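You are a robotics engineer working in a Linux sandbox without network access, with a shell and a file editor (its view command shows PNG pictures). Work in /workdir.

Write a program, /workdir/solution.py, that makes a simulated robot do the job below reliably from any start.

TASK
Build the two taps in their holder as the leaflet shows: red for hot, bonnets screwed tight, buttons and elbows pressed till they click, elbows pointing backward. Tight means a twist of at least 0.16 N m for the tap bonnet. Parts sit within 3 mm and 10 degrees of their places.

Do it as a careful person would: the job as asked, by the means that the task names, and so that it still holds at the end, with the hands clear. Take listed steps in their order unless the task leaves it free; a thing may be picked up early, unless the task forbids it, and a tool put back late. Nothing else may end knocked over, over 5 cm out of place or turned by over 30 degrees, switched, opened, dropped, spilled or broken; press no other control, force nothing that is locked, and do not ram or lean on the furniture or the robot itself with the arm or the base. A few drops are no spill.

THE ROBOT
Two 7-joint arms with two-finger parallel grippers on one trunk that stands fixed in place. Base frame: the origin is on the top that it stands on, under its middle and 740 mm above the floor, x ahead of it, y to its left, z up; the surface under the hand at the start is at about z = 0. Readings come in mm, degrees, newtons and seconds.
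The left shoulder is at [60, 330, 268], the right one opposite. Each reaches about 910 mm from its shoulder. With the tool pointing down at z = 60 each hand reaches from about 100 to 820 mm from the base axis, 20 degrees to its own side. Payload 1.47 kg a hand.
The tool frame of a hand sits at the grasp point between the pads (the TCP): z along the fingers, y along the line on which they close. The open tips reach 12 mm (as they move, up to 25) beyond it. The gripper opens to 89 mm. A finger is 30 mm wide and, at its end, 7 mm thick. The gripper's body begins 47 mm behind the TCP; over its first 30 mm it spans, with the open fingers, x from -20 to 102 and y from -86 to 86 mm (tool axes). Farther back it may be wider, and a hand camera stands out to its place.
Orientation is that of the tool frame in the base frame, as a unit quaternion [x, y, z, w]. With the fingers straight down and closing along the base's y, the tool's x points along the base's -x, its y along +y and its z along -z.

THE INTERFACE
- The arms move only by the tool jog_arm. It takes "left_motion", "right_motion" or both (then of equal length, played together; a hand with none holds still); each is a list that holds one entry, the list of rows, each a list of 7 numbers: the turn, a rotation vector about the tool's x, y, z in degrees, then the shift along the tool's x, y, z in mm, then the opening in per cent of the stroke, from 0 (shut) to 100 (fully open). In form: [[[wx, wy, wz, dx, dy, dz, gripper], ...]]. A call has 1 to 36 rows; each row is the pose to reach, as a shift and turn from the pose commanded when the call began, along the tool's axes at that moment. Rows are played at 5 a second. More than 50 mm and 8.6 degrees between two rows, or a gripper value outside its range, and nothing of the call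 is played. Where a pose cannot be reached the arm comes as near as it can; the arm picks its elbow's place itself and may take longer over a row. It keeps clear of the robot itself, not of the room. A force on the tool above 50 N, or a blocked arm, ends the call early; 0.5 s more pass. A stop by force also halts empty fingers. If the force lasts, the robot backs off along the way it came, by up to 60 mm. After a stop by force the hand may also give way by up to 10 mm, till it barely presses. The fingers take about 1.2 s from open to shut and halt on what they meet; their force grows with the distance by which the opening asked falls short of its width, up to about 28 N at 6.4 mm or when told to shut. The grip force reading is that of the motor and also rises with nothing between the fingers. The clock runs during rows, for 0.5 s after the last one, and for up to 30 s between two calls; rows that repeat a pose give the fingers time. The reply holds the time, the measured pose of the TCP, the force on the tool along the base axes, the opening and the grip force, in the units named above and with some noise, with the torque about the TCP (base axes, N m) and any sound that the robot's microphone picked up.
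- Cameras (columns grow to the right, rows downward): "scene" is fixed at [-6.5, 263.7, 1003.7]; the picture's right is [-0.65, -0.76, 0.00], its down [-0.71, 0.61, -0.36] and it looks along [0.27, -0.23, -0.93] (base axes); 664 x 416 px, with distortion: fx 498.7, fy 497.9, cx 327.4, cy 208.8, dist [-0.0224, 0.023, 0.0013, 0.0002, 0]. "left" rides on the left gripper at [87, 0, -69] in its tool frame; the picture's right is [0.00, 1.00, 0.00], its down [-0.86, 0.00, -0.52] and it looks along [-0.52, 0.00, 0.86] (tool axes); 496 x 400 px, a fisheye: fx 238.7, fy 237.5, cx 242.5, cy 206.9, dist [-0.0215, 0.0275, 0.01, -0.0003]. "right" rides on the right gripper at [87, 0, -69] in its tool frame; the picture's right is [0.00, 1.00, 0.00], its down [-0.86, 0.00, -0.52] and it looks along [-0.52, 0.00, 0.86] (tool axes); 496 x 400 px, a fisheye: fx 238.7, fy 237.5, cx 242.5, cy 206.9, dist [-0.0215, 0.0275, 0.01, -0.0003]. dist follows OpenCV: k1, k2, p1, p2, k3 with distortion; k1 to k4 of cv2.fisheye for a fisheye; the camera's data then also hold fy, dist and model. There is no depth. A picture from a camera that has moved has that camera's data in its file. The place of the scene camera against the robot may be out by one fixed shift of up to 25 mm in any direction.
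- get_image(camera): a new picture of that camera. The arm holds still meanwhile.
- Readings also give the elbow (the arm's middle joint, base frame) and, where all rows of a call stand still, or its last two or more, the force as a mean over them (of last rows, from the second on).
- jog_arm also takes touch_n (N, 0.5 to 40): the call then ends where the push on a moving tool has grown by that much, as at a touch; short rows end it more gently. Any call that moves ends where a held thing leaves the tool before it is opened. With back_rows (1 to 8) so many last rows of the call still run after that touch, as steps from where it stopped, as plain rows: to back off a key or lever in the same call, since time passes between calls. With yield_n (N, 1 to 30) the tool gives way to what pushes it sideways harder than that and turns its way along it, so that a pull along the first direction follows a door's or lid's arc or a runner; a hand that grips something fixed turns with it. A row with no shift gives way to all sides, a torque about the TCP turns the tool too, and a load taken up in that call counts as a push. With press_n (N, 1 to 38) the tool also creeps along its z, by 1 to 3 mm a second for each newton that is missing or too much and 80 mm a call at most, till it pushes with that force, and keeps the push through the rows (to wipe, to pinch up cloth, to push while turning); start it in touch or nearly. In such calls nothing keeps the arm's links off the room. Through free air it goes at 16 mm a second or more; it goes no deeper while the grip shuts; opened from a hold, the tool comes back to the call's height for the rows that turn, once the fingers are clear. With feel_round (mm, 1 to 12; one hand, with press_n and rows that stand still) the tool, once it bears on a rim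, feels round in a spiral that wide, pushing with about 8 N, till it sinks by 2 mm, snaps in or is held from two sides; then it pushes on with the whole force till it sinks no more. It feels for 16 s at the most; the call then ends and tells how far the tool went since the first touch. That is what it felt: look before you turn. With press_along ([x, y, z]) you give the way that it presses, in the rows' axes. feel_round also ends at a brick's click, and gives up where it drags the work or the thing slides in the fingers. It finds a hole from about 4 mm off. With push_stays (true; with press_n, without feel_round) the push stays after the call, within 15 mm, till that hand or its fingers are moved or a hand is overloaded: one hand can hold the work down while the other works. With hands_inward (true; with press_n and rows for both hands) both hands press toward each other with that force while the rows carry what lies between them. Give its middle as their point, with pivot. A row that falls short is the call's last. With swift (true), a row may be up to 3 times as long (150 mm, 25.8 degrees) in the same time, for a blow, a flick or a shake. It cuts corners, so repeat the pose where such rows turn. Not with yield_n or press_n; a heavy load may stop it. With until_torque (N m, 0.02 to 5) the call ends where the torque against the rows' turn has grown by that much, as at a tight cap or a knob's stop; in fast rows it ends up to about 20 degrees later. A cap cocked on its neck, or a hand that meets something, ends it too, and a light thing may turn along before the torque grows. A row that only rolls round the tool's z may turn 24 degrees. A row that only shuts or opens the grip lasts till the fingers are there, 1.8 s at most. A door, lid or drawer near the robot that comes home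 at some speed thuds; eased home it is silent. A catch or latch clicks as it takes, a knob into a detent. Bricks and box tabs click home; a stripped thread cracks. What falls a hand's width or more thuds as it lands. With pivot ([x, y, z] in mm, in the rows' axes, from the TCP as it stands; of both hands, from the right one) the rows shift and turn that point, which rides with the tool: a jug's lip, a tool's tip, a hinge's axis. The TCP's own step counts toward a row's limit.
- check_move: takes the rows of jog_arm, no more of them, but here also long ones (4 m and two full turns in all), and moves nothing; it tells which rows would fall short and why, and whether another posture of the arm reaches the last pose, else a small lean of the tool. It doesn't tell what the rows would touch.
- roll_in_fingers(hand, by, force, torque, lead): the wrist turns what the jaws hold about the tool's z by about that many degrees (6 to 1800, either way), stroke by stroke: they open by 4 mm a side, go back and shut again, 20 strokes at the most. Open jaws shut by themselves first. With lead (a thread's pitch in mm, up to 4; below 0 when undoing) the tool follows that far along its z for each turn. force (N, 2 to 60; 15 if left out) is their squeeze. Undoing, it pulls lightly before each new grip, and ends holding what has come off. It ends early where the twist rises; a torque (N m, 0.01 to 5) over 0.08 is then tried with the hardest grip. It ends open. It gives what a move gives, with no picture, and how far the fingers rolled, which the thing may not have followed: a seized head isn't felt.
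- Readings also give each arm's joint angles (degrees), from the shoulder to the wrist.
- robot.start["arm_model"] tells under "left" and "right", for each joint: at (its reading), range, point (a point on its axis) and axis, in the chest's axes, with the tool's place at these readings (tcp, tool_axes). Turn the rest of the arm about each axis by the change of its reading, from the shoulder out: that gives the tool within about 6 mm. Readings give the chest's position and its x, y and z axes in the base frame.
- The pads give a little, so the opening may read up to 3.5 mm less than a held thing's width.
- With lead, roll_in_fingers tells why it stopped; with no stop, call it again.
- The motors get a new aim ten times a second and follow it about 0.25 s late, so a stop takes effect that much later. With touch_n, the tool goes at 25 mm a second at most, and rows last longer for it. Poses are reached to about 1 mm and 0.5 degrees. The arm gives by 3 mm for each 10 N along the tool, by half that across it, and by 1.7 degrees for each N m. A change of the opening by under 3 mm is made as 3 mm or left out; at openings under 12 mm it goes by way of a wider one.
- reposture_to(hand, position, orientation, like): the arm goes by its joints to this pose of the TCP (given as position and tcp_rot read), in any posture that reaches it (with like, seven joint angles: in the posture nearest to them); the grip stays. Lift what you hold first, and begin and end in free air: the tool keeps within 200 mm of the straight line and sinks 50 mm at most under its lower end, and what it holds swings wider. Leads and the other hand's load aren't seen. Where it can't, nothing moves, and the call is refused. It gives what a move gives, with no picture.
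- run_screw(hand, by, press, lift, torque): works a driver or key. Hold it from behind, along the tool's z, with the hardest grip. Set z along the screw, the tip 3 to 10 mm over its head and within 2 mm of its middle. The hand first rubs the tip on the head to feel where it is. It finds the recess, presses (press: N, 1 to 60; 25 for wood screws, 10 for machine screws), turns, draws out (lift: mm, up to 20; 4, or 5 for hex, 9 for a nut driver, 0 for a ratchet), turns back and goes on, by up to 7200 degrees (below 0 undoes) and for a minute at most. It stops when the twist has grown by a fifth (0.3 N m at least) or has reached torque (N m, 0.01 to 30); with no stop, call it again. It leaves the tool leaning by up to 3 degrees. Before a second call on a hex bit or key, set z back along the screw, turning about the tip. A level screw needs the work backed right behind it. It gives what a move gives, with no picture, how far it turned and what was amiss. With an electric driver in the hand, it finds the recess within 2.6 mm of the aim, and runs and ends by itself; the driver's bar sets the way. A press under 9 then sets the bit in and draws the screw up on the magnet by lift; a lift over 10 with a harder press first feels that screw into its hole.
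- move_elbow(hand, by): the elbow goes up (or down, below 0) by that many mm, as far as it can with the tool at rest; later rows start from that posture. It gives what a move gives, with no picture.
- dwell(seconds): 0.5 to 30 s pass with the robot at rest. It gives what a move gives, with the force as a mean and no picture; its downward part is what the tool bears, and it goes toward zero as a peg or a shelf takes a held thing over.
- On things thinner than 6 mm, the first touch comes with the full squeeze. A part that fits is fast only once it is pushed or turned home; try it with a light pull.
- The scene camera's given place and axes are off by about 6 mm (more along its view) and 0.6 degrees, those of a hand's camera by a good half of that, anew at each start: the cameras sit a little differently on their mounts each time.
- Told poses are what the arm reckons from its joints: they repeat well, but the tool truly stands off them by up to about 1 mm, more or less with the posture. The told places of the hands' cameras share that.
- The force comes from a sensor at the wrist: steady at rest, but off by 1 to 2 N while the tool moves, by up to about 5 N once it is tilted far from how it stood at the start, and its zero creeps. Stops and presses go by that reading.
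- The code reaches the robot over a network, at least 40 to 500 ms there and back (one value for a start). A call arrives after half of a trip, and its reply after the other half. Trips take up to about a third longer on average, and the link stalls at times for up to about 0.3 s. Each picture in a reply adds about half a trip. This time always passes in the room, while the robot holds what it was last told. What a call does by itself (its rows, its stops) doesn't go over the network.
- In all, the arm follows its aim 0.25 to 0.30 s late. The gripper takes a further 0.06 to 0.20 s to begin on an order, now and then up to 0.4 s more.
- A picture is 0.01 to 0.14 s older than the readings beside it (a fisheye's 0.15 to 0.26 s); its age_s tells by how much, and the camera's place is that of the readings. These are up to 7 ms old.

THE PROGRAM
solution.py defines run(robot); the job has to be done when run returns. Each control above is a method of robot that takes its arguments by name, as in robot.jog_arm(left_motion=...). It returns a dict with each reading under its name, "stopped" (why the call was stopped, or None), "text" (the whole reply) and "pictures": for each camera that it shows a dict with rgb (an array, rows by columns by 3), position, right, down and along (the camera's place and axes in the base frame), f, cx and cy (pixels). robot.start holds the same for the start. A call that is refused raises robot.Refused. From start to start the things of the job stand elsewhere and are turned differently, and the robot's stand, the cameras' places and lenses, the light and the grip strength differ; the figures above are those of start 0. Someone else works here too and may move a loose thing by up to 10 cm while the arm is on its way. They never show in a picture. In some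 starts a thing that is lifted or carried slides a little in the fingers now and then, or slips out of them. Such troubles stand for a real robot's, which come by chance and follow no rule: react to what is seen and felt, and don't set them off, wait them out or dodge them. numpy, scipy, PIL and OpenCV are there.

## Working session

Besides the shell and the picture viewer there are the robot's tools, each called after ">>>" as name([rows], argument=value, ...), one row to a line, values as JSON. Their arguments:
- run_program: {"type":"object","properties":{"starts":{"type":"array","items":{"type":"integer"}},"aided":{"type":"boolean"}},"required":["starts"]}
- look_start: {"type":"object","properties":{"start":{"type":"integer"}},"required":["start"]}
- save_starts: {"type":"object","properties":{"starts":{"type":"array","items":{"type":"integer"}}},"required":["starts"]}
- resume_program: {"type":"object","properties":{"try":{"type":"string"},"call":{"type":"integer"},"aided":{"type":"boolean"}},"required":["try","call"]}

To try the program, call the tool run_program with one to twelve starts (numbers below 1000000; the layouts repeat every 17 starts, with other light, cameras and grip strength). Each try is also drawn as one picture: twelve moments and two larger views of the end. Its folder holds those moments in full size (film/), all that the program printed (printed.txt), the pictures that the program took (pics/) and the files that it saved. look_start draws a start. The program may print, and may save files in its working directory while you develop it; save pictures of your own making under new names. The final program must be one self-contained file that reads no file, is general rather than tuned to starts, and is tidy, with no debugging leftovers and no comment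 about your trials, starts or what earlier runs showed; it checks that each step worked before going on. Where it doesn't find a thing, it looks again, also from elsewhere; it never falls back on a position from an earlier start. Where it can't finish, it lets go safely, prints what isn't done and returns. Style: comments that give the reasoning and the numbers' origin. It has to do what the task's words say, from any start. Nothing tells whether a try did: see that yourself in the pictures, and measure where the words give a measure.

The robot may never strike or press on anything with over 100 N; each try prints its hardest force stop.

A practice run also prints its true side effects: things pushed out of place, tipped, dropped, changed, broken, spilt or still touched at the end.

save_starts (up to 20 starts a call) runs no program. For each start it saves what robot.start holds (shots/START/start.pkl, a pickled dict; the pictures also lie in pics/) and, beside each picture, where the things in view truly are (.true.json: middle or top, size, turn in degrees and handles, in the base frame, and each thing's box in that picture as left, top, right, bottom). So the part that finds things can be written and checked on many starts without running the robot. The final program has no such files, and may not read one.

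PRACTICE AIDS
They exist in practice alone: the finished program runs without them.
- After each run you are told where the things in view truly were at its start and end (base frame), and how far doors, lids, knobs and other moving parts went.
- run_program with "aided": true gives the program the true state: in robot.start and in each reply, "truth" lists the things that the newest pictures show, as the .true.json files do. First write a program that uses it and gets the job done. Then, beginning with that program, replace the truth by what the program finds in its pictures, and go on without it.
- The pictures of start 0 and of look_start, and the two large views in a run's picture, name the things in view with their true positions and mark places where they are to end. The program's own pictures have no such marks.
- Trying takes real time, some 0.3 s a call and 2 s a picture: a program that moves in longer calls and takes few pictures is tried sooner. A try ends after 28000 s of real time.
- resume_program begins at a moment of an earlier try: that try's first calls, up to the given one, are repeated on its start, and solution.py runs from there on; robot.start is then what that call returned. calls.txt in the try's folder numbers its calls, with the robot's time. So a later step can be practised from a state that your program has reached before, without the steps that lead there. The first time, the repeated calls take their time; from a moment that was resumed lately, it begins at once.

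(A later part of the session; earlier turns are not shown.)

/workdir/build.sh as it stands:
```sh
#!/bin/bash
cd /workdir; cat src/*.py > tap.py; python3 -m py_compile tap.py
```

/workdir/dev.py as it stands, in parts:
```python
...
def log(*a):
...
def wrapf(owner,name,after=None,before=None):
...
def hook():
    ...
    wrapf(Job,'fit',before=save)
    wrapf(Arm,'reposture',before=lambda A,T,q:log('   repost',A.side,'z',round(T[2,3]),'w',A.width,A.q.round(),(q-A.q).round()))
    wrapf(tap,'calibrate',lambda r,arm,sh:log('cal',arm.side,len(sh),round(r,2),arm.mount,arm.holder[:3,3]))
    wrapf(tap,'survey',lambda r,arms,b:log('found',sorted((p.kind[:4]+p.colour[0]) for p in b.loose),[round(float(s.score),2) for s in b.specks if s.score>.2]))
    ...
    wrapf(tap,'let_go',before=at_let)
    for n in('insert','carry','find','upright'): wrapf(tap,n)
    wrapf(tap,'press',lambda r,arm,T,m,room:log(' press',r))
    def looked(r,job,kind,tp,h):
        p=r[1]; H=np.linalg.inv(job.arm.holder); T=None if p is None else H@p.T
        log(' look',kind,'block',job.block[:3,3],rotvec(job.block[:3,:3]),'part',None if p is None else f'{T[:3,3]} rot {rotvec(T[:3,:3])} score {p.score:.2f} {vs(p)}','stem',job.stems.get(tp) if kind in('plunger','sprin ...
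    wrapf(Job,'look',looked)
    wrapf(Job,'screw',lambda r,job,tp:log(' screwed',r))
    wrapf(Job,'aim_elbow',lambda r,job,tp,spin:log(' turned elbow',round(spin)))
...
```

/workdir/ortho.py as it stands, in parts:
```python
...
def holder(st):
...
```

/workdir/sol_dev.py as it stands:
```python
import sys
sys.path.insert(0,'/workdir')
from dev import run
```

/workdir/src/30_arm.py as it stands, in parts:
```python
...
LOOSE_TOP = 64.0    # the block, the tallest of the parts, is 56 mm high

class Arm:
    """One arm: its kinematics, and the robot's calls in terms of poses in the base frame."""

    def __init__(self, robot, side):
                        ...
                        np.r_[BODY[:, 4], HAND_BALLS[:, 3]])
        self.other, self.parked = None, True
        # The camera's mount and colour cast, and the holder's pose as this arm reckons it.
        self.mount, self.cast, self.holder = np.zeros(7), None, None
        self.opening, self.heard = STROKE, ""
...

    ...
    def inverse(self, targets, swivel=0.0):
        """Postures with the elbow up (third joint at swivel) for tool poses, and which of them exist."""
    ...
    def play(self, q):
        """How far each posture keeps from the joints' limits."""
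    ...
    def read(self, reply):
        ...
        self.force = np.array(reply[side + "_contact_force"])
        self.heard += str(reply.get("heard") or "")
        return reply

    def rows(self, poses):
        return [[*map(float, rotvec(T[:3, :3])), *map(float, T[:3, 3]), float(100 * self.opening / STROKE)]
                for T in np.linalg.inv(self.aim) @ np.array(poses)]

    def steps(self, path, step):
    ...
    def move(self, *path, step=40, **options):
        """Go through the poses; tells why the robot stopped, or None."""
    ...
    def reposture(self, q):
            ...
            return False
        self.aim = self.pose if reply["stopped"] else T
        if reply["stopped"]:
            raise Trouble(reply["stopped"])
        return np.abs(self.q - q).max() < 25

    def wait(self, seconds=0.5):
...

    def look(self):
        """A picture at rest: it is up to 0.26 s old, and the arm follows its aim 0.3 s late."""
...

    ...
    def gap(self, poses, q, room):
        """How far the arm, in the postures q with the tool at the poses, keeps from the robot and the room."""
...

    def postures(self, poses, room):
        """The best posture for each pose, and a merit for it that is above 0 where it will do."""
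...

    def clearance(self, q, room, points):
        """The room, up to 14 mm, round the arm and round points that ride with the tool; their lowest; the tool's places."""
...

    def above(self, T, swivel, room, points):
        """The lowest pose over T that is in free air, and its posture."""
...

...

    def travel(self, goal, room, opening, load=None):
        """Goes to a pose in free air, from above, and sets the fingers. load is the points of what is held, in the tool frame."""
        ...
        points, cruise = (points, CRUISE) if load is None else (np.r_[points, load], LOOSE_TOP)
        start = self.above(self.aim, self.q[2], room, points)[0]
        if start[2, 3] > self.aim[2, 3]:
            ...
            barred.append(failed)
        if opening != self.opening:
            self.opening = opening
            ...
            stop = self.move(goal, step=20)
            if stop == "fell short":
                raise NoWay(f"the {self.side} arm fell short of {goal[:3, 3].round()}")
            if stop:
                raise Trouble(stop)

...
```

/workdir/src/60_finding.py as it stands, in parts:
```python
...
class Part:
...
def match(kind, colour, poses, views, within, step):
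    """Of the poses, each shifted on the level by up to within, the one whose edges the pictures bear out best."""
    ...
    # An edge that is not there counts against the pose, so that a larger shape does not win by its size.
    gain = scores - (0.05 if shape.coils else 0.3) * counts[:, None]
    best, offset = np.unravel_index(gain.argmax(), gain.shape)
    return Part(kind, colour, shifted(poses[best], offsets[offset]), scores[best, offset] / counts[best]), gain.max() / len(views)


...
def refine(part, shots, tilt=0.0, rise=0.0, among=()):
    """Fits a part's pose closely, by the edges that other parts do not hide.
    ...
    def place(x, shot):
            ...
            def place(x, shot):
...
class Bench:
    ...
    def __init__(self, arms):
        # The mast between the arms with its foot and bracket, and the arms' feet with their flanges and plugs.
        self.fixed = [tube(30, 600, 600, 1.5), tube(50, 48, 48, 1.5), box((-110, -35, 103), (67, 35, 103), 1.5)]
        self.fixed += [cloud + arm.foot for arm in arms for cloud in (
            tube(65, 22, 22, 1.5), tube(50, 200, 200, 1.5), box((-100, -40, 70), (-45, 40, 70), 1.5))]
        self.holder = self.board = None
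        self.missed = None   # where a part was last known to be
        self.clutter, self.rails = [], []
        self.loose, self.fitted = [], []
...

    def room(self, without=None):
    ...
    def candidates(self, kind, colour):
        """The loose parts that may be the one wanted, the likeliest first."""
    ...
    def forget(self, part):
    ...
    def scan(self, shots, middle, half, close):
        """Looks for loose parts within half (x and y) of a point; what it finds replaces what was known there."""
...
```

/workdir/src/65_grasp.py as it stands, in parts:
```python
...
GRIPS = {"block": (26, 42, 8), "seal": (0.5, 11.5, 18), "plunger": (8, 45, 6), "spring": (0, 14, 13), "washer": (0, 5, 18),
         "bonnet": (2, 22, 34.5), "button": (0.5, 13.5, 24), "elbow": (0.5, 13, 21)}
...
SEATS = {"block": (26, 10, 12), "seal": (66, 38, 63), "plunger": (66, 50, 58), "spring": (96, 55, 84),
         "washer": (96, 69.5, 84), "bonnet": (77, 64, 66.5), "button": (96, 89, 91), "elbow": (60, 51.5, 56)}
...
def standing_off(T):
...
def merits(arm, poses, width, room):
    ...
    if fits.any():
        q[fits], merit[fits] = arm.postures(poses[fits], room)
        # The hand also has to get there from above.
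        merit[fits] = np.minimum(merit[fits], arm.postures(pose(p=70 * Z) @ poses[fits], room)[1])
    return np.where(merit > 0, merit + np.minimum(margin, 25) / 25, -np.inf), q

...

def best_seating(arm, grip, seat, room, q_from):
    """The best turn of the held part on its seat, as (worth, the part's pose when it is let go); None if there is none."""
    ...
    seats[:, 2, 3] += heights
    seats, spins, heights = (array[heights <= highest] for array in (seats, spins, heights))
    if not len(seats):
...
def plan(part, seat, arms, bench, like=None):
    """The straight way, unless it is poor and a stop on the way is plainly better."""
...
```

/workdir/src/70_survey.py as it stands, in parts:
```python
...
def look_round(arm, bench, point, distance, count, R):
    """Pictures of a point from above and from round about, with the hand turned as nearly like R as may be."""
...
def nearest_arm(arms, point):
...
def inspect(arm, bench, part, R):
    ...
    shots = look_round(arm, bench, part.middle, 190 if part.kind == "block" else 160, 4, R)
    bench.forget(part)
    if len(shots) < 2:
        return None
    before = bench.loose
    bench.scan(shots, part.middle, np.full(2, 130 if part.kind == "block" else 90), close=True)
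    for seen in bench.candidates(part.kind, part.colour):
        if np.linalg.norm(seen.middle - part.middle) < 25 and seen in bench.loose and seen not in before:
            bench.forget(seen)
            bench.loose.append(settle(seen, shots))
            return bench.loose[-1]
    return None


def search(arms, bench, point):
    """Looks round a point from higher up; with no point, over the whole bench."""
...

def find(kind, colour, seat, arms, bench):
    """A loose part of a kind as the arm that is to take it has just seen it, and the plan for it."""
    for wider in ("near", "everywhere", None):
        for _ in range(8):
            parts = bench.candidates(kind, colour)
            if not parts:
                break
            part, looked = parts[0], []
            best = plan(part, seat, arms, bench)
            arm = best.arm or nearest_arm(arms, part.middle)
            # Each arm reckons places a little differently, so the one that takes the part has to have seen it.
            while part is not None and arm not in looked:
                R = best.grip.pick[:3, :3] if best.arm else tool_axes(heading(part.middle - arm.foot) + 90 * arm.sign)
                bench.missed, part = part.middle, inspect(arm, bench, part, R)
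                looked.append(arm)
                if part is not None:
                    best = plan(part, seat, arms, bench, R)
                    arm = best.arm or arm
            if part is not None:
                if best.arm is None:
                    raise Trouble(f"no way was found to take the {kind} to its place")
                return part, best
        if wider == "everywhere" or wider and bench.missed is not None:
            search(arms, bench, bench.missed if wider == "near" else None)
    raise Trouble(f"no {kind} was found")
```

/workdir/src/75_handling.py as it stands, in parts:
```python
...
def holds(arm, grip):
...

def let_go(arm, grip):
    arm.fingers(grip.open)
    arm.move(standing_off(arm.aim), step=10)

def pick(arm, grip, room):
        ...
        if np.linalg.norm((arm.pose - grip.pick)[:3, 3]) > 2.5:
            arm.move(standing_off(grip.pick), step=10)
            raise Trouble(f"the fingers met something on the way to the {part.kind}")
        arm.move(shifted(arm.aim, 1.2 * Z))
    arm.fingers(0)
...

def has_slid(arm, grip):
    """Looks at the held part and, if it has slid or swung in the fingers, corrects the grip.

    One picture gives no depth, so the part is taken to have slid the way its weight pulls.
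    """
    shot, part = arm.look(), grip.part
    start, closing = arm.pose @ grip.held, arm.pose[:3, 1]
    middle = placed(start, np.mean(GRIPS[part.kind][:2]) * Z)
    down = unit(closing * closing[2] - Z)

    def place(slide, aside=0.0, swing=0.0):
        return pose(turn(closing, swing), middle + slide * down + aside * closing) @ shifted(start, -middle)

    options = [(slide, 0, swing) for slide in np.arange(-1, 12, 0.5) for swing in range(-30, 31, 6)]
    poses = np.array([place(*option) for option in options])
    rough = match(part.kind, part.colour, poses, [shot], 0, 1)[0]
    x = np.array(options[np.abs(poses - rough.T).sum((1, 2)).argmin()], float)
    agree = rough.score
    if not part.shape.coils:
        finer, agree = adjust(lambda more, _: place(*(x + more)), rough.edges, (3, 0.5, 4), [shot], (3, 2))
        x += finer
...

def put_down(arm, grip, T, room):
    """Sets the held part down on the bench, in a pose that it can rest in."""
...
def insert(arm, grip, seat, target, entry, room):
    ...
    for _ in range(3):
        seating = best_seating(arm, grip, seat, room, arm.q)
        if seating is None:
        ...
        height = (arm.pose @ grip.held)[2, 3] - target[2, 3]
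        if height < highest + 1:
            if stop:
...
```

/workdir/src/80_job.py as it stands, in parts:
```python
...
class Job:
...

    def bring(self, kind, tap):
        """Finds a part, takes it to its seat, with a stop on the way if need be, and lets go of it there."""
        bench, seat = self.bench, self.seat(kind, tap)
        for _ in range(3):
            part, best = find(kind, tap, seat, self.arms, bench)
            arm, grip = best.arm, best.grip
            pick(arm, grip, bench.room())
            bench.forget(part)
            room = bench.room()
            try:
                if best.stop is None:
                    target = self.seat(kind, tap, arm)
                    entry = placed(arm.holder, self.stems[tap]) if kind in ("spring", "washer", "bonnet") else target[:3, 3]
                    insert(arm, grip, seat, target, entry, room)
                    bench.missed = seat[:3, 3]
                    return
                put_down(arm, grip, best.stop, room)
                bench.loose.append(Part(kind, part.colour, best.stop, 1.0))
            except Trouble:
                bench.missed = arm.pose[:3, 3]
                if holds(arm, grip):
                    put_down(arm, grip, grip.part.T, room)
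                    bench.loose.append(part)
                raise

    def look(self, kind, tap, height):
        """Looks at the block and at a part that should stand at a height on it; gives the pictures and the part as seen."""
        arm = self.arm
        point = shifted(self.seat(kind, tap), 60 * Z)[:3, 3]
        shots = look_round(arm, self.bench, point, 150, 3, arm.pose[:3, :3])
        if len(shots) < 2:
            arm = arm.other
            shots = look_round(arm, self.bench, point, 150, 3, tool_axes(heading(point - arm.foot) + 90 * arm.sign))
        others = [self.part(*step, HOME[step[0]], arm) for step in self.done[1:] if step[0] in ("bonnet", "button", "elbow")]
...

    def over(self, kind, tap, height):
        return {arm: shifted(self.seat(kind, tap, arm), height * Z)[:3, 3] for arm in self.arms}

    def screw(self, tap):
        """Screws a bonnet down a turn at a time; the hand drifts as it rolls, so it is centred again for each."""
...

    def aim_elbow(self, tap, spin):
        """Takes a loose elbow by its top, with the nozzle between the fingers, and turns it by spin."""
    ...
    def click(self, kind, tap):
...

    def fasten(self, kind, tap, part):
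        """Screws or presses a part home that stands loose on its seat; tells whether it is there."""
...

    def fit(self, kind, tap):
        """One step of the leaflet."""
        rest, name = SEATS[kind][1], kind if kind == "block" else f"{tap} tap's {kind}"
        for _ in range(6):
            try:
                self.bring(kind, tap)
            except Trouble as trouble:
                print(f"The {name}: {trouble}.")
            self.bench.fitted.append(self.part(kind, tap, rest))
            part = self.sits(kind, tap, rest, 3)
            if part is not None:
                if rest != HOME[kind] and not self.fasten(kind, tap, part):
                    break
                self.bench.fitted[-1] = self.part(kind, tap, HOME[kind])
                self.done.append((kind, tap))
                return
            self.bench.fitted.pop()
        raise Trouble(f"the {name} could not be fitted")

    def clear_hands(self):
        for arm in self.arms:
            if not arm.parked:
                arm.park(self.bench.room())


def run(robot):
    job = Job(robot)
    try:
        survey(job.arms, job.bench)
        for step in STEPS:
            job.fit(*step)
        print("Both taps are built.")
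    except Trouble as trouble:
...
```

```bash
cd /workdir && python3 - <<'E'
s=open('src/30_arm.py').read()
a=s.index('    def above(self'); b=s.index('    def travel(self')
new='''    def way(self, goal, room, points, cruise, attempt):
        """Postures through which the arm can go to the goal, all joints at an even pace; None if none are found."""
        ends, _, places = self.clearance(np.array([self.q, goal]), room, points)

        def free(q):
            # Near its ends a way may be as narrow and as low as they are.
            clear, lowest, path = self.clearance(q, room, points)
            away = np.linalg.norm((path[:, None] - places)[..., :2], axis=2)
            return ((clear >= (ends - 1 + 0.1 * away).min(1).clip(None, 14))
                    & (lowest > np.minimum(cruise, LOOSE_TOP - 15 + away.min(1) / 2))), path

        def passable(a, b):
            good, path = free(np.linspace(a, b, int(np.abs(b - a)[:6].max() / 2.5 + abs(b - a)[6] / 10) + 3))
            # The robot refuses a way that strays 200 mm from the straight line or sinks by 50.
            stray = np.linalg.norm(path - np.linspace(path[0], path[-1], len(path)), axis=1).max()
            return good.all() and stray < 170 and path[:, 2].min() > path[[0, -1], 2].min() - 35

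        if attempt == 0 and passable(self.q, goal):
            return [goal]
        # Stops are drawn ever farther from the direct way: shoulder back, elbow open, arm aside and swivelled.
        share, back, wider, aside, swivel = np.random.default_rng(attempt).uniform(
            (-0.2, -0.6, -0.2, -0.7, -0.7), (1.2, 1, 1, 0.7, 0.7), (500, 5)).T
        far = np.linspace(0.25, 6, len(share)).clip(None, 1)[:, None]
        stops = self.q + share.clip(0, 1)[:, None] * (goal - self.q) + 50 * far * np.c_[
            far[:, 0] * (aside - swivel), -back, far[:, 0] * swivel, -wider, 0 * share, back + wider, 0 * share]
        # Routes grow from both ends till one stop is reached from both.
        trees = [[self.q]], [[goal]]
        for stop in stops[(self.play(stops) > 8) & free(stops)[0]]:
            joined = []
            for tree in trees:
                for route in tree[:1] + sorted(tree[1:], key=lambda route: np.abs(route[-1] - stop).sum())[:2]:
                    if passable(route[-1], stop):
                        joined.append(route)
                        tree.append(route + [stop])
                        break
            if len(joined) == 2:
                route = joined[0] + [stop] + joined[1][::-1]
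                for k in range(len(route) - 2, 0, -1):
                    if len(route) > 3 and passable(route[k - 1], route[k + 1]):
                        del route[k]
                return route[1:]
        return None

'''
s=s[:a]+new+s[b:]
a=s.index('        start = self.above('); b=s.index('        if opening != self.opening')
s=s[:a]+'''        start, over = (in_the_clear(T, room, points) for T in (self.aim, goal))
        stop = self.move(start, step=20) if start[2, 3] > self.aim[2, 3] else None
        if stop and stop != "fell short":
            raise Trouble(stop)
        q, exists = self.inverse(over[None], q[0, 2])
        if not exists[0]:
            q, merit = self.postures(over[None], room)
        # Between the two the arm goes by its joints, for only so is it known where the elbow will be.
        for attempt in range(4):
            stops = self.way(q[0], room, points, cruise, attempt) if attempt < 3 and merit[0] > -0.2 else None
            if stops is None:
                raise NoWay(f"the {self.side} arm finds no way to {goal[:3, 3].round()}")
            if all(map(self.reposture, stops)):
                break
'''+s[b:]
s=s.replace('''

class Arm:''','''

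def in_the_clear(T, room, points):
    """The lowest pose over T in which the points that ride with the tool have as much room as they can get."""
    rises = np.arange(0, 161, 10.0)
    cloud = placed(T, points) + rises[:, None, None] * Z
    worth = np.minimum(room.elbowroom(cloud, 8), 14) + np.minimum(cloud[..., 2].min(1) - LOOSE_TOP, 0) - rises / 30
    return shifted(T, rises[worth.argmax()] * Z)


class Arm:''',1)
a=s.index('    def postures(self'); b=s.index('    def clearance(self')
s=s[:a]+'''    def postures(self, poses, room, *others):
        """The best posture for each pose, and a merit for it that is above 0 where it will do.

        The others are poses that go with these, and have to be reached with the elbow in the same place.
        """
        best, merit = np.zeros((len(poses), 7)), np.full(len(poses), -np.inf)
        for swivel in (0, 25, -25, 50, -50):
            # The plain posture with the elbow on top is kept wherever it has room.
            open_ = np.flatnonzero(merit < 0.5)
            if len(open_):
                targets = np.concatenate([group[open_] for group in (poses, *others)])
                q, exists = self.inverse(targets, swivel)
                worth = np.minimum((self.gap(targets, q, room) - 12) / 30, (self.play(q) - 4) / 12).clip(None, 1)
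                worth = np.where(exists, worth * (1 - abs(swivel) / 70), -np.inf).reshape(-1, len(open_)).min(0)
                better = np.flatnonzero(worth > merit[open_])
                best[open_[better]], merit[open_[better]] = q[better], worth[better]
        return best, merit

'''+s[b:]
open('src/30_arm.py','w').write(s)
s=open('src/65_grasp.py').read()
s=s.replace('''        q[fits], merit[fits] = arm.postures(poses[fits], room)
        # The hand also has to get there from above.
        merit[fits] = np.minimum(merit[fits], arm.postures(pose(p=70 * Z) @ poses[fits], room)[1])
''','''        # The hand also has to get there, from behind and from above.
        off = standing_off(poses[fits])
        q[fits], merit[fits] = arm.postures(poses[fits], room, off, pose(p=50 * Z) @ off)
''')
open('src/65_grasp.py','w').write(s)
s=open('src/60_finding.py').read()
s=s.replace('''        self.fixed = [tube(30, 600, 600, 1.5), tube(50, 48, 48, 1.5), box((-110, -35, 103), (67, 35, 103), 1.5)]
''','''        # A wall behind the mast keeps the arms in front of it.
        self.fixed = [tube(30, 600, 600, 1.5), tube(50, 48, 48, 1.5), box((-110, -35, 103), (67, 35, 103), 1.5),
                      box((-250, -25, 600), (0, 25, 600), 1.5)]
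''')
open('src/60_finding.py','w').write(s)
E
./build.sh
(timeout 560 python3 t8.py 102 103 104 105 106 107 108 109 110 > /tmp/a.txt 2>&1 &) ; timeout 560 python3 t8.py 111 112 113 114 115 116 117 118 | cut -c1-400; sleep 25; cut -c1-400 /tmp/a.txt
```

```text
111 26s travel cpu 10 rep 174 t 419 [ -45.  -73.  -50.   71.  -49.   18. -163.] [135.  43.  50. 176.  48. 111. 160.] 
112 55s travel cpu 12 rep 188 t 465 [-133. -106.  -50.   64.  -52.   22. -163.] [ 85.  49.  25. 175.  48. 114. 164.] 
113 22s travel cpu 11 rep 177 t 423 [ -69.  -71.   -0.   34.  -31.   20. -162.] [ 75.  63.  50. 175.  61. 123. 160.] 
114 41s travel cpu 11 rep 173 t 427 [ -45.  -85.  -50.   54.  -48.   19. -162.] [123.  59.  64. 175.  48.  97. 163.] 
115 18s travel cpu 9 rep 176 t 453 [ -45. -100.  -50.   86.  -51.   18. -164.] [147.  35.   7. 176. 146. 102. 164.] 
116 20s travel cpu 10 rep 174 t 419 [ -56. -104.  -50.   35.  -51.   22. -164.] [ 83.  64.  52. 177.  74. 116. 162.] 
117 20s travel cpu 11 rep 187 t 438 [-122.  -88.  -50.   23.  -50.   20. -163.] [107.  74.  52. 176.  69. 118. 161.] 
118 17s travel cpu 9 rep 178 t 407 [ -45.  -78.  -50.   27. -109.    2. -164.] [115.  64.  50. 177. 115. 125. 161.] 
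102 27s travel cpu 13 rep 185 t 469 [ -45.  -89.  -50.   32.  -50.   16. -167.] [159.  67.  60. 176.  93. 159. 169.] 
103 33s travel cpu 9 rep 159 t 396 [ -50.  -85.  -50.   68.  -62.   18. -161.] [ 75.  46.  27. 175.  29. 108. 161.] 
104 27s travel cpu 10 rep 176 t 421 [ -45.  -79.  -50.   32.  -49.   18. -161.] [120.  69.  25. 176.  83. 110. 160.] 
105 15s travel cpu 9 rep 169 t 405 [ -57. -101.  -50.   30.  -51.   17. -163.] [ 83.  68.   2. 173.  53. 114. 162.] 
106 45s travel cpu 12 rep 174 t 448 [-148. -103.  -50.   39.  -51.   13. -163.] [136.  63.  50. 177. 109. 110. 159.] noplan bonnet
107 21s travel cpu 9 rep 169 t 390 [ -66.  -99.  -50.   58.  -87.   19. -162.] [131.  54.  26. 177.  33. 152. 164.] 
108 29s travel cpu 9 rep 173 t 423 [ -54.  -51.   -4.   34.  -32.   17. -164.] [118.  63.   7. 175.  31. 111. 162.] 
109 18s travel cpu 10 rep 184 t 438 [ -91.  -47.  -25.   37.  -41.  -81. -161.] [ 84.  67.  84. 175.  95. 128. 162.] 
110 15s travel cpu 8 rep 157 t 356 [ -45.  -38.   -1.   13.  -95.   21. -161.] [ 75.  80.   3. 171.  44. 117. 162.] noplan plunger
```

```bash
cd /workdir && cat > /tmp/d.py <<'E'
from t3 import *
np.set_printoptions(precision=1,suppress=True,linewidth=200)
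B,arms=setup(110); print([a.foot for a in arms])
for p in B.loose:
    if p.kind=='plunger':
        print(p.middle,p.T[2,2],p.colour)
        seat=B.holder@pose(p=(0,SIDES.get(p.colour,0)*SPACING,0)); room=B.room(without=p)
        g=grips(p,seat,room,range(-90,91,10),14); print(len(g))
        poses=np.array([x.pick for x in g])
        for a in arms:
            print(a.side,np.sort(a.postures(poses,room)[1])[-5:],np.sort(merits(a,poses,20,room)[0])[-5:])
E
PYTHONPATH=. python3 /tmp/d.py
```

```text
Traceback (most recent call last):
  File "/tmp/d.py", line 1, in <module>
    from t3 import *
  File "/workdir/t3.py", line 1, in <module>
    from tap import *
  File "/workdir/tap.py", line 4, in <module>
    import cv2
ModuleNotFoundError: No module named 'cv2'
```

```bash
cd /workdir && cp /tmp/d.py d.py && python3 d.py
```

```text
[array([ 59.9, 329.9,   0. ]), array([  60.1, -330.1,    0. ])]
[383.7 425.6   7.4] -0.13052619222005163 red
12
left [1. 1. 1. 1. 1.] [-inf -inf -inf -inf -inf]
right [-inf -inf -inf -inf -inf] [-inf -inf -inf -inf -inf]
[196.4 159.   12.7] 1.0 blue
312
left [1. 1. 1. 1. 1.] [2. 2. 2. 2. 2.]
right [1. 1. 1. 1. 1.] [2. 2. 2. 2. 2.]
```

```bash
cd /workdir && cat >> d.py <<'E'
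p=[p for p in B.loose if p.kind=='plunger' and p.colour=='red'][0]; seat=B.holder@pose(p=(0,SPACING,0))
ch=list(picks(p,None,arms,B)); print([len(c) for c in ch],[round(c[0][0],1) for c in ch if c])
r=relay(p,seat,arms,B); print(r.worth, B.clearings(B.room())[:4])
for yaw in range(0,360,45):
    T=pose(turn(Z,yaw),B.clearings(B.room())[0])@pose(p=-np.r_[p.middle[:2],p.cloud[:,2].min()])@p.T
    q=Part(p.kind,p.colour,T); ch=list(picks(q,seat,arms,B)); print(yaw,[len(c) for c in ch],direct(q,seat,arms,B).worth)
print([ (x.kind,x.middle) for x in B.loose])
E
python3 d.py | tail -12
```

```text
right [1. 1. 1. 1. 1.] [2. 2. 2. 2. 2.]
[0, 0, 0] []
-inf [array([ 160. , -150.1,    0. ]), array([ 420. , -370.1,    0. ]), array([160. ,  29.9,   0. ]), array([ 280. , -370.1,    0. ])]
0 [0, 20, 20] 5.576331839894187
45 [0, 10, 10] -inf
90 [0, 18, 18] 5.716541960894311
135 [0, 6, 6] -inf
180 [0, 11, 11] 5.187557877922938
225 [0, 0, 0] -inf
270 [0, 0, 0] -inf
315 [0, 1, 1] 5.063559063072306
[('seal', array([429.2,  25.5,   6. ])), ('seal', array([436.9, 291.6,  12. ])), ('washer', array([364.4, 218.2,  15.5])), ('washer', array([366.1, 278.1,  15.5])), ('plunger', array([383.7, 425.6,   7.4])), ('button', array([467.4,  94.6,   7. ])), ('elbow', array([ 504. , -263.6,   10.1])), ('plunger', array([196.4, 159. ,  12.7])), ('button', array([294.6, 387.3,   7. ])), ('elbow', array([ 336.4, -262.7,   10.1])), ('block', array([ 339.5, -101. ,   34.5])), ('bonnet', array([ 249.2, -256.1,   11.7])), ('bonnet', array([ 427.6, -238.1,   11.7])), ('spring', array([336. , 339.9,  12.5])), ('spring', array([316. , 207.1,  12.5]))]
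```

```bash
cd /workdir && python3 tab.py | sed -n '/== start 8 /,/== start 9 /p' | cut -c1-120; cat t6.py | head -30
```

```text
== start 8 scene cam [ -38.9   50.2 1047.6] 494.4 (416, 664, 3) hand f 238.7 (400, 496, 3) fisheye chest [0.0, -0.1, 268
  blue hose elbow    [338, -267, 8] yaw -79.0 tilt 90 
  blue plunger       [197, 160, 23] yaw 70.0 tilt 0 
  blue push button   [295, 388, 7] yaw -90.0 tilt 0 
  brass washer       [365, 218, 16] yaw -92.0 tilt 0 
  brass washer       [366, 278, 16] yaw -92.0 tilt 0 
  red hose elbow     [506, -258, 8] yaw 70.0 tilt 90 
  red plunger        [405, 428, 23] yaw -152.0 tilt 0 
  red push button    [467, 95, 7] yaw -20.0 tilt 0 
  spring             [317, 207, 13] yaw 58.0 tilt 0 
  spring             [337, 340, 13] yaw -135.0 tilt 0 
  tap block          [342, -110, 28] yaw -165.0 tilt 0 
  tap bonnet         [249, -256, 12] yaw 121.0 tilt 0 
  tap bonnet         [428, -238, 12] yaw -103.0 tilt 0 
  tap leaflet        [613, 27, 133] yaw -87.0 tilt 0 
  valve seal         [430, 26, 6] yaw -160.0 tilt 0 
  valve seal         [437, 291, 12] yaw -66.0 tilt 0 
== start 9 scene cam [   2.   130.3 1087.9] 404.4 (416, 664, 3) hand f 238.7 (400, 496, 3) fisheye chest [-0.1, 0.1, 268
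from t5 import *
import vw
def hmap(room,c,half=110):
    i,j=(np.array(c[:2])-Room.CORNER).astype(int); h=room.grown[1][max(i-half,0):i+half,j-half:j+half][::-1,::-1]
    im=cv2.applyColorMap(np.clip(np.sqrt(h/200)*255,0,255).astype(np.uint8),cv2.COLORMAP_TURBO)[...,::-1]
    return cv2.resize(im,(300,300),interpolation=cv2.INTER_NEAREST).astype(np.float32)
if __name__=='__main__':
  import ortho
  ims=[];im2=[]
  for st,step in ((102,('plunger',(110,248))),(103,('elbow',(207,-310))),(108,('elbow',(360,-177))),(114,('elbow',(334,-46)))):
    B,arms,p,seat=upto(st,step); ims.append(hmap(B.room(),p.middle))
    S=ortho.load(st); s=best_views(S,p.middle,15)[0]; g=np.linspace(110,-110,300)
    P=np.stack([*np.meshgrid(g+p.middle[0],g+p.middle[1],indexing='ij'),np.full((300,300),8)],-1); im2.append(s.sample(s.project(P))*1.4)
  vw.sheet(ims+im2,4)
```

```bash
cd /workdir && python3 - <<'E'
s=open('src/60_finding.py').read()
s=s.replace('''    gain = scores - (0.05 if shape.coils else 0.3) * counts[:, None]
''','''    # Few things lie upside down, so that needs more proof.
    gain = scores - (((0.05 if shape.coils else 0.3) + 0.08 * (poses[:, 2, 2] < -0.5)) * counts)[:, None]
''')
s=s.replace("        self.missed = None   # where a part was last known to be\n","        self.missed = []   # the kinds of the parts that have gone missing, and where they last were\n")
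open('src/60_finding.py','w').write(s)

s=open('src/30_arm.py').read()
s=s.replace("        self.other, self.parked = None, True\n","        self.other, self.parked = None, True\n        self.barred = []   # poses that have not worked out\n")
s=s.replace('''                worth = np.where(exists, worth *''','''                for T in self.barred:
                    exists &= np.abs((targets - T) * (50, 50, 50, 1)).max((1, 2)) > 15
                worth = np.where(exists, worth *''')
s=s.replace('''            if stops is None:
                raise NoWay''','''            if stops is None:
                self.barred.append(goal)
                raise NoWay''')
s=s.replace('''            if stop == "fell short":
                raise NoWay''','''            if stop == "fell short":
                self.barred.append(goal)
                raise NoWay''')
s=s.replace('''        self.heard += str(reply.get("heard") or "")
        return reply
''','''        self.heard += str(reply.get("heard") or "")
        if reply.get("stopped"):
            self.aim = self.pose
            if "left the tool" in reply["stopped"]:
                raise Trouble("it slipped out of the fingers")
        return reply
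''')
s=s.replace('''        self.aim = self.pose if reply["stopped"] else T
        if reply["stopped"]:
            raise Trouble(reply["stopped"])
''','''        if reply["stopped"]:
            raise Trouble(reply["stopped"])
        self.aim = T
''')
open('src/30_arm.py','w').write(s)

s=open('src/70_survey.py').read()
a=s.index('def find(')
s=s[:a]+'''def find(kind, colour, seat, arms, bench):
    """A loose part of a kind as the arm that is to take it has just seen it, and the plan for it."""
    everywhere = False
    while True:
        for _ in range(8):
            parts = bench.candidates(kind, colour)
            if not parts:
                break
            part, looked = parts[0], []
            best = plan(part, seat, arms, bench)
            arm = best.arm or nearest_arm(arms, part.middle)
            # Each arm reckons places a little differently, so the one that takes the part has to have seen it.
            while part is not None and arm not in looked:
                R = best.grip.pick[:3, :3] if best.arm else tool_axes(heading(part.middle - arm.foot) + 90 * arm.sign)
                part = inspect(arm, bench, part, R)
                looked.append(arm)
                if part is not None:
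                    best = plan(part, seat, arms, bench, R)
                    arm = best.arm or arm
            if part is not None:
                if best.arm is None:
                    for arm in arms:
                        arm.barred = []
                    raise Trouble("no way was found to take it to its place")
                return part, best
        places = [place for lost, place in bench.missed if lost == kind]
        if everywhere:
            raise Trouble("it was not found")
        everywhere = not places
        bench.missed = [entry for entry in bench.missed if everywhere or entry[1] is not places[-1]]
        search(arms, bench, None if everywhere else places[-1])
'''
s=s.replace('''    bench.forget(part)
    if len(shots) < 2:
        return None
    before = bench.loose
    bench.scan(shots, part.middle, np.full(2, 130 if part.kind == "block" else 90), close=True)
''','''    if len(shots) < 2:
        raise Trouble(f"the {arm.side} camera gets no view of it")
    known = part in bench.loose
    bench.forget(part)
    before = bench.loose
    bench.scan(shots, part.middle, np.full(2, 130 if part.kind == "block" else 90), close=True)
''')
s=s.replace('''            return bench.loose[-1]
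    return None
''','''            return bench.loose[-1]
    if known:
        bench.missed.append((part.kind, part.middle))
    return None
''')
open('src/70_survey.py','w').write(s)

s=open('src/65_grasp.py').read()
s=s.replace('def best_seating(arm, grip, seat, room, q_from):','def best_seating(arm, grip, seat, room, q_from, slack=0.0):')
s=s.replace('(array[heights <= highest] for','(array[heights <= highest + slack] for')
open('src/65_grasp.py','w').write(s)

s=open('src/75_handling.py').read()
a=s.index('def has_slid('); b=s.index('def put_down(')
s=s[:a]+'''def has_slid(arm, grip):
    """Looks at the held part and, if it has slid in the fingers, corrects the grip.

    One picture gives no depth, so the part is taken to have slid the way its weight pulls.
    """
    shot, part = arm.look(), grip.part
    start, closing = arm.pose @ grip.held, arm.pose[:3, 1]
    down = unit(closing * closing[2] - Z)
    rough = match(part.kind, part.colour, np.array([shifted(start, slide * down) for slide in np.arange(-1, 12, 0.5)]), [shot], 0, 1)[0]
    x, agree = np.array([(rough.T - start)[:3, 3] @ down, 0]), rough.score
    if not part.shape.coils:
        finer, agree = adjust(lambda x, _: shifted(rough.T, x[0] * down + x[1] * closing), rough.edges, (3, 0.5), [shot], (3, 2))
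        x += finer
    slid = agree > 0.4 and abs(x[0]) > 1.8
    if slid:
        grip.held = np.linalg.inv(arm.pose) @ shifted(start, x[0] * down)
    return slid, x, agree


'''+s[b:]
s=s.replace("seating = best_seating(arm, grip, seat, room, arm.q)","seating = best_seating(arm, grip, seat, room, arm.q, slack=1.5)")
s=s.replace("if height < highest + 1:","if height < max(highest, lowest) + 1:")
s=s.replace('''            arm.move(standing_off(grip.pick), step=10)
            raise Trouble(f"the fingers met''','''            arm.move(standing_off(grip.pick), step=10)
            arm.barred.append(grip.pick)
            raise Trouble(f"the fingers met''')
s=s.replace('''        let_go(arm, grip)
        raise Trouble(f"the fingers shut''','''        let_go(arm, grip)
        arm.barred.append(grip.pick)
        raise Trouble(f"the fingers shut''')
open('src/75_handling.py','w').write(s)

s=open('src/80_job.py').read()
a=s.index('    def bring('); b=s.index('    def look(')
s=s[:a]+'''    def bring(self, kind, tap):
        """Finds a part, takes it to its seat, with a stop on the way if need be, and lets go of it there."""
        bench, seat = self.bench, self.seat(kind, tap)
        for _ in range(3):
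            part, best = find(kind, tap, seat, self.arms, bench)
            arm, grip = best.arm, best.grip
            pick(arm, grip, bench.room())
            bench.forget(part)
            room = bench.room()
            try:
                if best.stop is None:
                    target = self.seat(kind, tap, arm)
                    entry = placed(arm.holder, self.stems[tap]) if kind in ("spring", "washer", "bonnet") else target[:3, 3]
                    return insert(arm, grip, seat, target, entry, room)
                put_down(arm, grip, best.stop, room)
                bench.loose.append(Part(kind, part.colour, best.stop, 1.0))
            except Trouble:
                arm.wait()
                if holds(arm, grip):
                    put_down(arm, grip, part.T, room)
                    bench.loose.append(part)
                    arm.barred.append(grip.pick)
                    raise
                place = (arm.pose @ grip.held)[:3, 3]
                let_go(arm, grip)
                # What is lost over the seat may have fallen into it.
                if np.linalg.norm((place - seat[:3, 3])[:2]) < 20:
                    return
                bench.missed.append((kind, place))
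                raise
        raise Trouble("it cannot be taken to its place")

'''+s[b:]
a=s.index('    def look('); b=s.index('    def over(')
s=s[:a]+'''    def look(self, kind, tap):
        """Looks at the block and at a part that should stand on it; gives the part as seen."""
        arm = self.arm
        point = shifted(self.seat(kind, tap), 60 * Z)[:3, 3]
        shots = look_round(arm, self.bench, point, 150, 3, arm.pose[:3, :3])
        if len(shots) < 2:
            arm = arm.other
            shots = look_round(arm, self.bench, point, 150, 3, tool_axes(heading(point - arm.foot) + 90 * arm.sign))
        part = self.part(kind, tap, SEATS[kind][1], arm)
        if kind in ("bonnet", "button", "elbow"):
            poses = np.array([self.part(kind, tap, height, arm).T @ pose(turn(Z, spin))
                              for height in np.arange(HOME[kind], SEATS[kind][1] + 4, 1.5)
                              for spin in ([0] if part.shape.round else range(0, 360, 8))])
            part = match(kind, part.colour, poses, shots, 1.2, 1.2)[0]
        others = [self.part(*step, HOME[step[0]], arm) for step in self.done if step[0] in ("bonnet", "button", "elbow")]
        block = refine(Part("block", "white", arm.holder @ self.block), shots, tilt=0.5, rise=0.5,
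                       among=others + [part] * (kind in ("bonnet", "button", "elbow")))
        local = np.linalg.inv(arm.holder) @ block.T
        if block.score > 0.3 and np.linalg.norm(local[:3, 3] - PLATE * Z) < 2.5 and np.linalg.norm(rotvec(local[:3, :3])) < 3:
            self.block = local
        elif kind != "block":
            raise Trouble("the block does not sit in its holder")
        if kind in ("plunger", "spring", "washer"):
            chamber = Part("chamber", "white", shifted(self.seat(kind, tap, arm), PLATE * Z))
            plunger = refine(self.part("plunger", tap, HOME["plunger"], arm), shots, tilt=2, rise=3,
                             among=[chamber] + [part] * (kind == "washer"))
            self.stems[tap] = placed(np.linalg.inv(arm.holder) @ plunger.T, plunger.shape.height * Z)
            return plunger if kind == "plunger" else refine(part, shots, tilt=3, rise=3, among=[plunger])
        if kind == "seal":
            # Deep in the chamber it shows only by its colour, which must not reach up the wall.
            tints = [(shot, shot.tints(["orange"])[..., 0]) for shot in shots]
            face, mouth = placed(part.T, tube(5, 12, 12, 2)), placed(part.T, tube(9, 28, 28, 1))
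            part.score = max(float(shot.sample(shot.project(face)[None], tint).mean()) for shot, tint in tints)
            for shot, tint in tints:
                wall = mouth[np.linalg.norm(shot.at_height(shot.project(mouth), part.T[2, 3] + 12) - face.mean(0), axis=1) > 11.5]
                if len(wall) > 15:
                    part.score -= float(shot.sample(shot.project(wall)[None], tint).mean())
            return part
        return block if kind == "block" else refine(part, shots, tilt=3, rise=3)

    def sits(self, kind, tap):
        """The part's pose on its seat, if it is seen to stand there, loose or home; else None."""
        part = self.look(kind, tap)
        off = np.linalg.inv(self.seat(kind, tap, self.arm)) @ part.T
        if (part.score > (0.1 if kind == "spring" else 0.3) and HOME[kind] - 2.5 < off[2, 3] < SEATS[kind][1] + 3
                and np.hypot(*off[:2, 3]) < 3 and off[2, 2] > 0.99):
            return off
        return None

'''+s[b:]
a=s.index('    def screw('); b=s.index('    def aim_elbow(')
s=s[:a]+'''    def screw(self, tap, height):
        """Screws a bonnet down a turn at a time; the hand drifts as it rolls, so it is centred again for each."""
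        room, width = self.bench.room(), GRIPS["bonnet"][2]
        points = self.over("bonnet", tap, height + 7 + reach(width))
        arm, yaw = upright(self.arms, points, range(0, 360, 30), (0, -35, -70, -35, 0, 35, 70), (width, width + 10), room)
        at = pose(tool_axes(yaw), points[arm])
        arm.travel(standing_off(at), room, width + 10)
        # The thread's pitch is 2 mm and it is four turns long.
        stop = None
        for turns in range(7):
            if stop or arm.move(shifted(at, max(-2 * turns, HOME["bonnet"] - height) * Z), step=4, touch_n=TOUCH + 2):
                break
            stop = arm.read(self.robot.roll_in_fingers(hand=arm.side, by=360, force=25, torque=TWIST, lead=2))["stopped"]
            arm.aim = arm.pose
        arm.move(standing_off(arm.aim), step=10)
        return "torque asked for" in (stop or "")

'''+s[b:]
a=s.index('    def fasten('); b=s.index('    def clear_hands(')
s=s[:a]+'''    def fit(self, kind, tap):
        """One step of the leaflet: it is worked on, and looked at after each go, till it is seen to be done."""
        name = kind if kind == "block" else f"{tap} tap's {kind}"
        brought = fast = False
        for arm in self.arms:
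            arm.barred = []
        for _ in range(12):
            try:
                if not brought:
                    self.bring(kind, tap)
                    self.bench.fitted.append(self.part(kind, tap, SEATS[kind][1]))
                    brought, fast = True, SEATS[kind][1] == HOME[kind]
                T = self.sits(kind, tap)
                if T is None:
                    brought = False
                    self.bench.missed.append((kind, self.bench.fitted.pop().middle))
                    raise Trouble("it is not on its seat")
                spin = -heading((self.block @ T)[:3, 0]) if kind == "elbow" else 0
                if abs(spin) > (7 if fast else 4):
                    # Turning an elbow undoes its catch.
                    fast = False
                    self.aim_elbow(tap, spin)
                elif fast and T[2, 3] < HOME[kind] + (1.5 if kind == "bonnet" else 3):
                    self.bench.fitted[-1] = self.part(kind, tap, HOME[kind])
                    return self.done.append((kind, tap))
                else:
                    fast = self.screw(tap, T[2, 3]) if kind == "bonnet" else self.click(kind, tap)
            except Trouble as trouble:
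                print(f"The {name}: {trouble}.")
        raise Trouble(f"the {name} could not be fitted")

'''+s[b:]
open('src/80_job.py','w').write(s)

s=open('dev.py').read()
s=s.replace("""    wrapf(Arm,'reposture',before=lambda A,T,q:log('   repost',A.side,'z',round(T[2,3]),'w',A.width,A.q.round(),(q-A.q).round()))
""","""    wrapf(Arm,'reposture',lambda r,A,q:r or log('   repost failed',A.side,A.q.round(),q.round()))
    wrapf(Arm,'travel')
""")
s=s.replace("""    def looked(r,job,kind,tp,h):
        p=r[1]; H""","""    def looked(r,job,kind,tp):
        p=r; H""")
s=s.replace("lambda r,job,tp:log(' screwed',r)","lambda r,job,tp,h:log(' screwed',r)")
s=s.replace("for n in('insert','carry','find','upright'): wrapf(tap,n)","for n in('insert','carry','find','upright'): wrapf(tap,n)\n    wrapf(Job,'sits',lambda r,job,k,t:r is None and log(' NOT SEATED'))")
open('dev.py','w').write(s)
E
./build.sh; cp sol_dev.py solution.py
```

```text
(no output)
```

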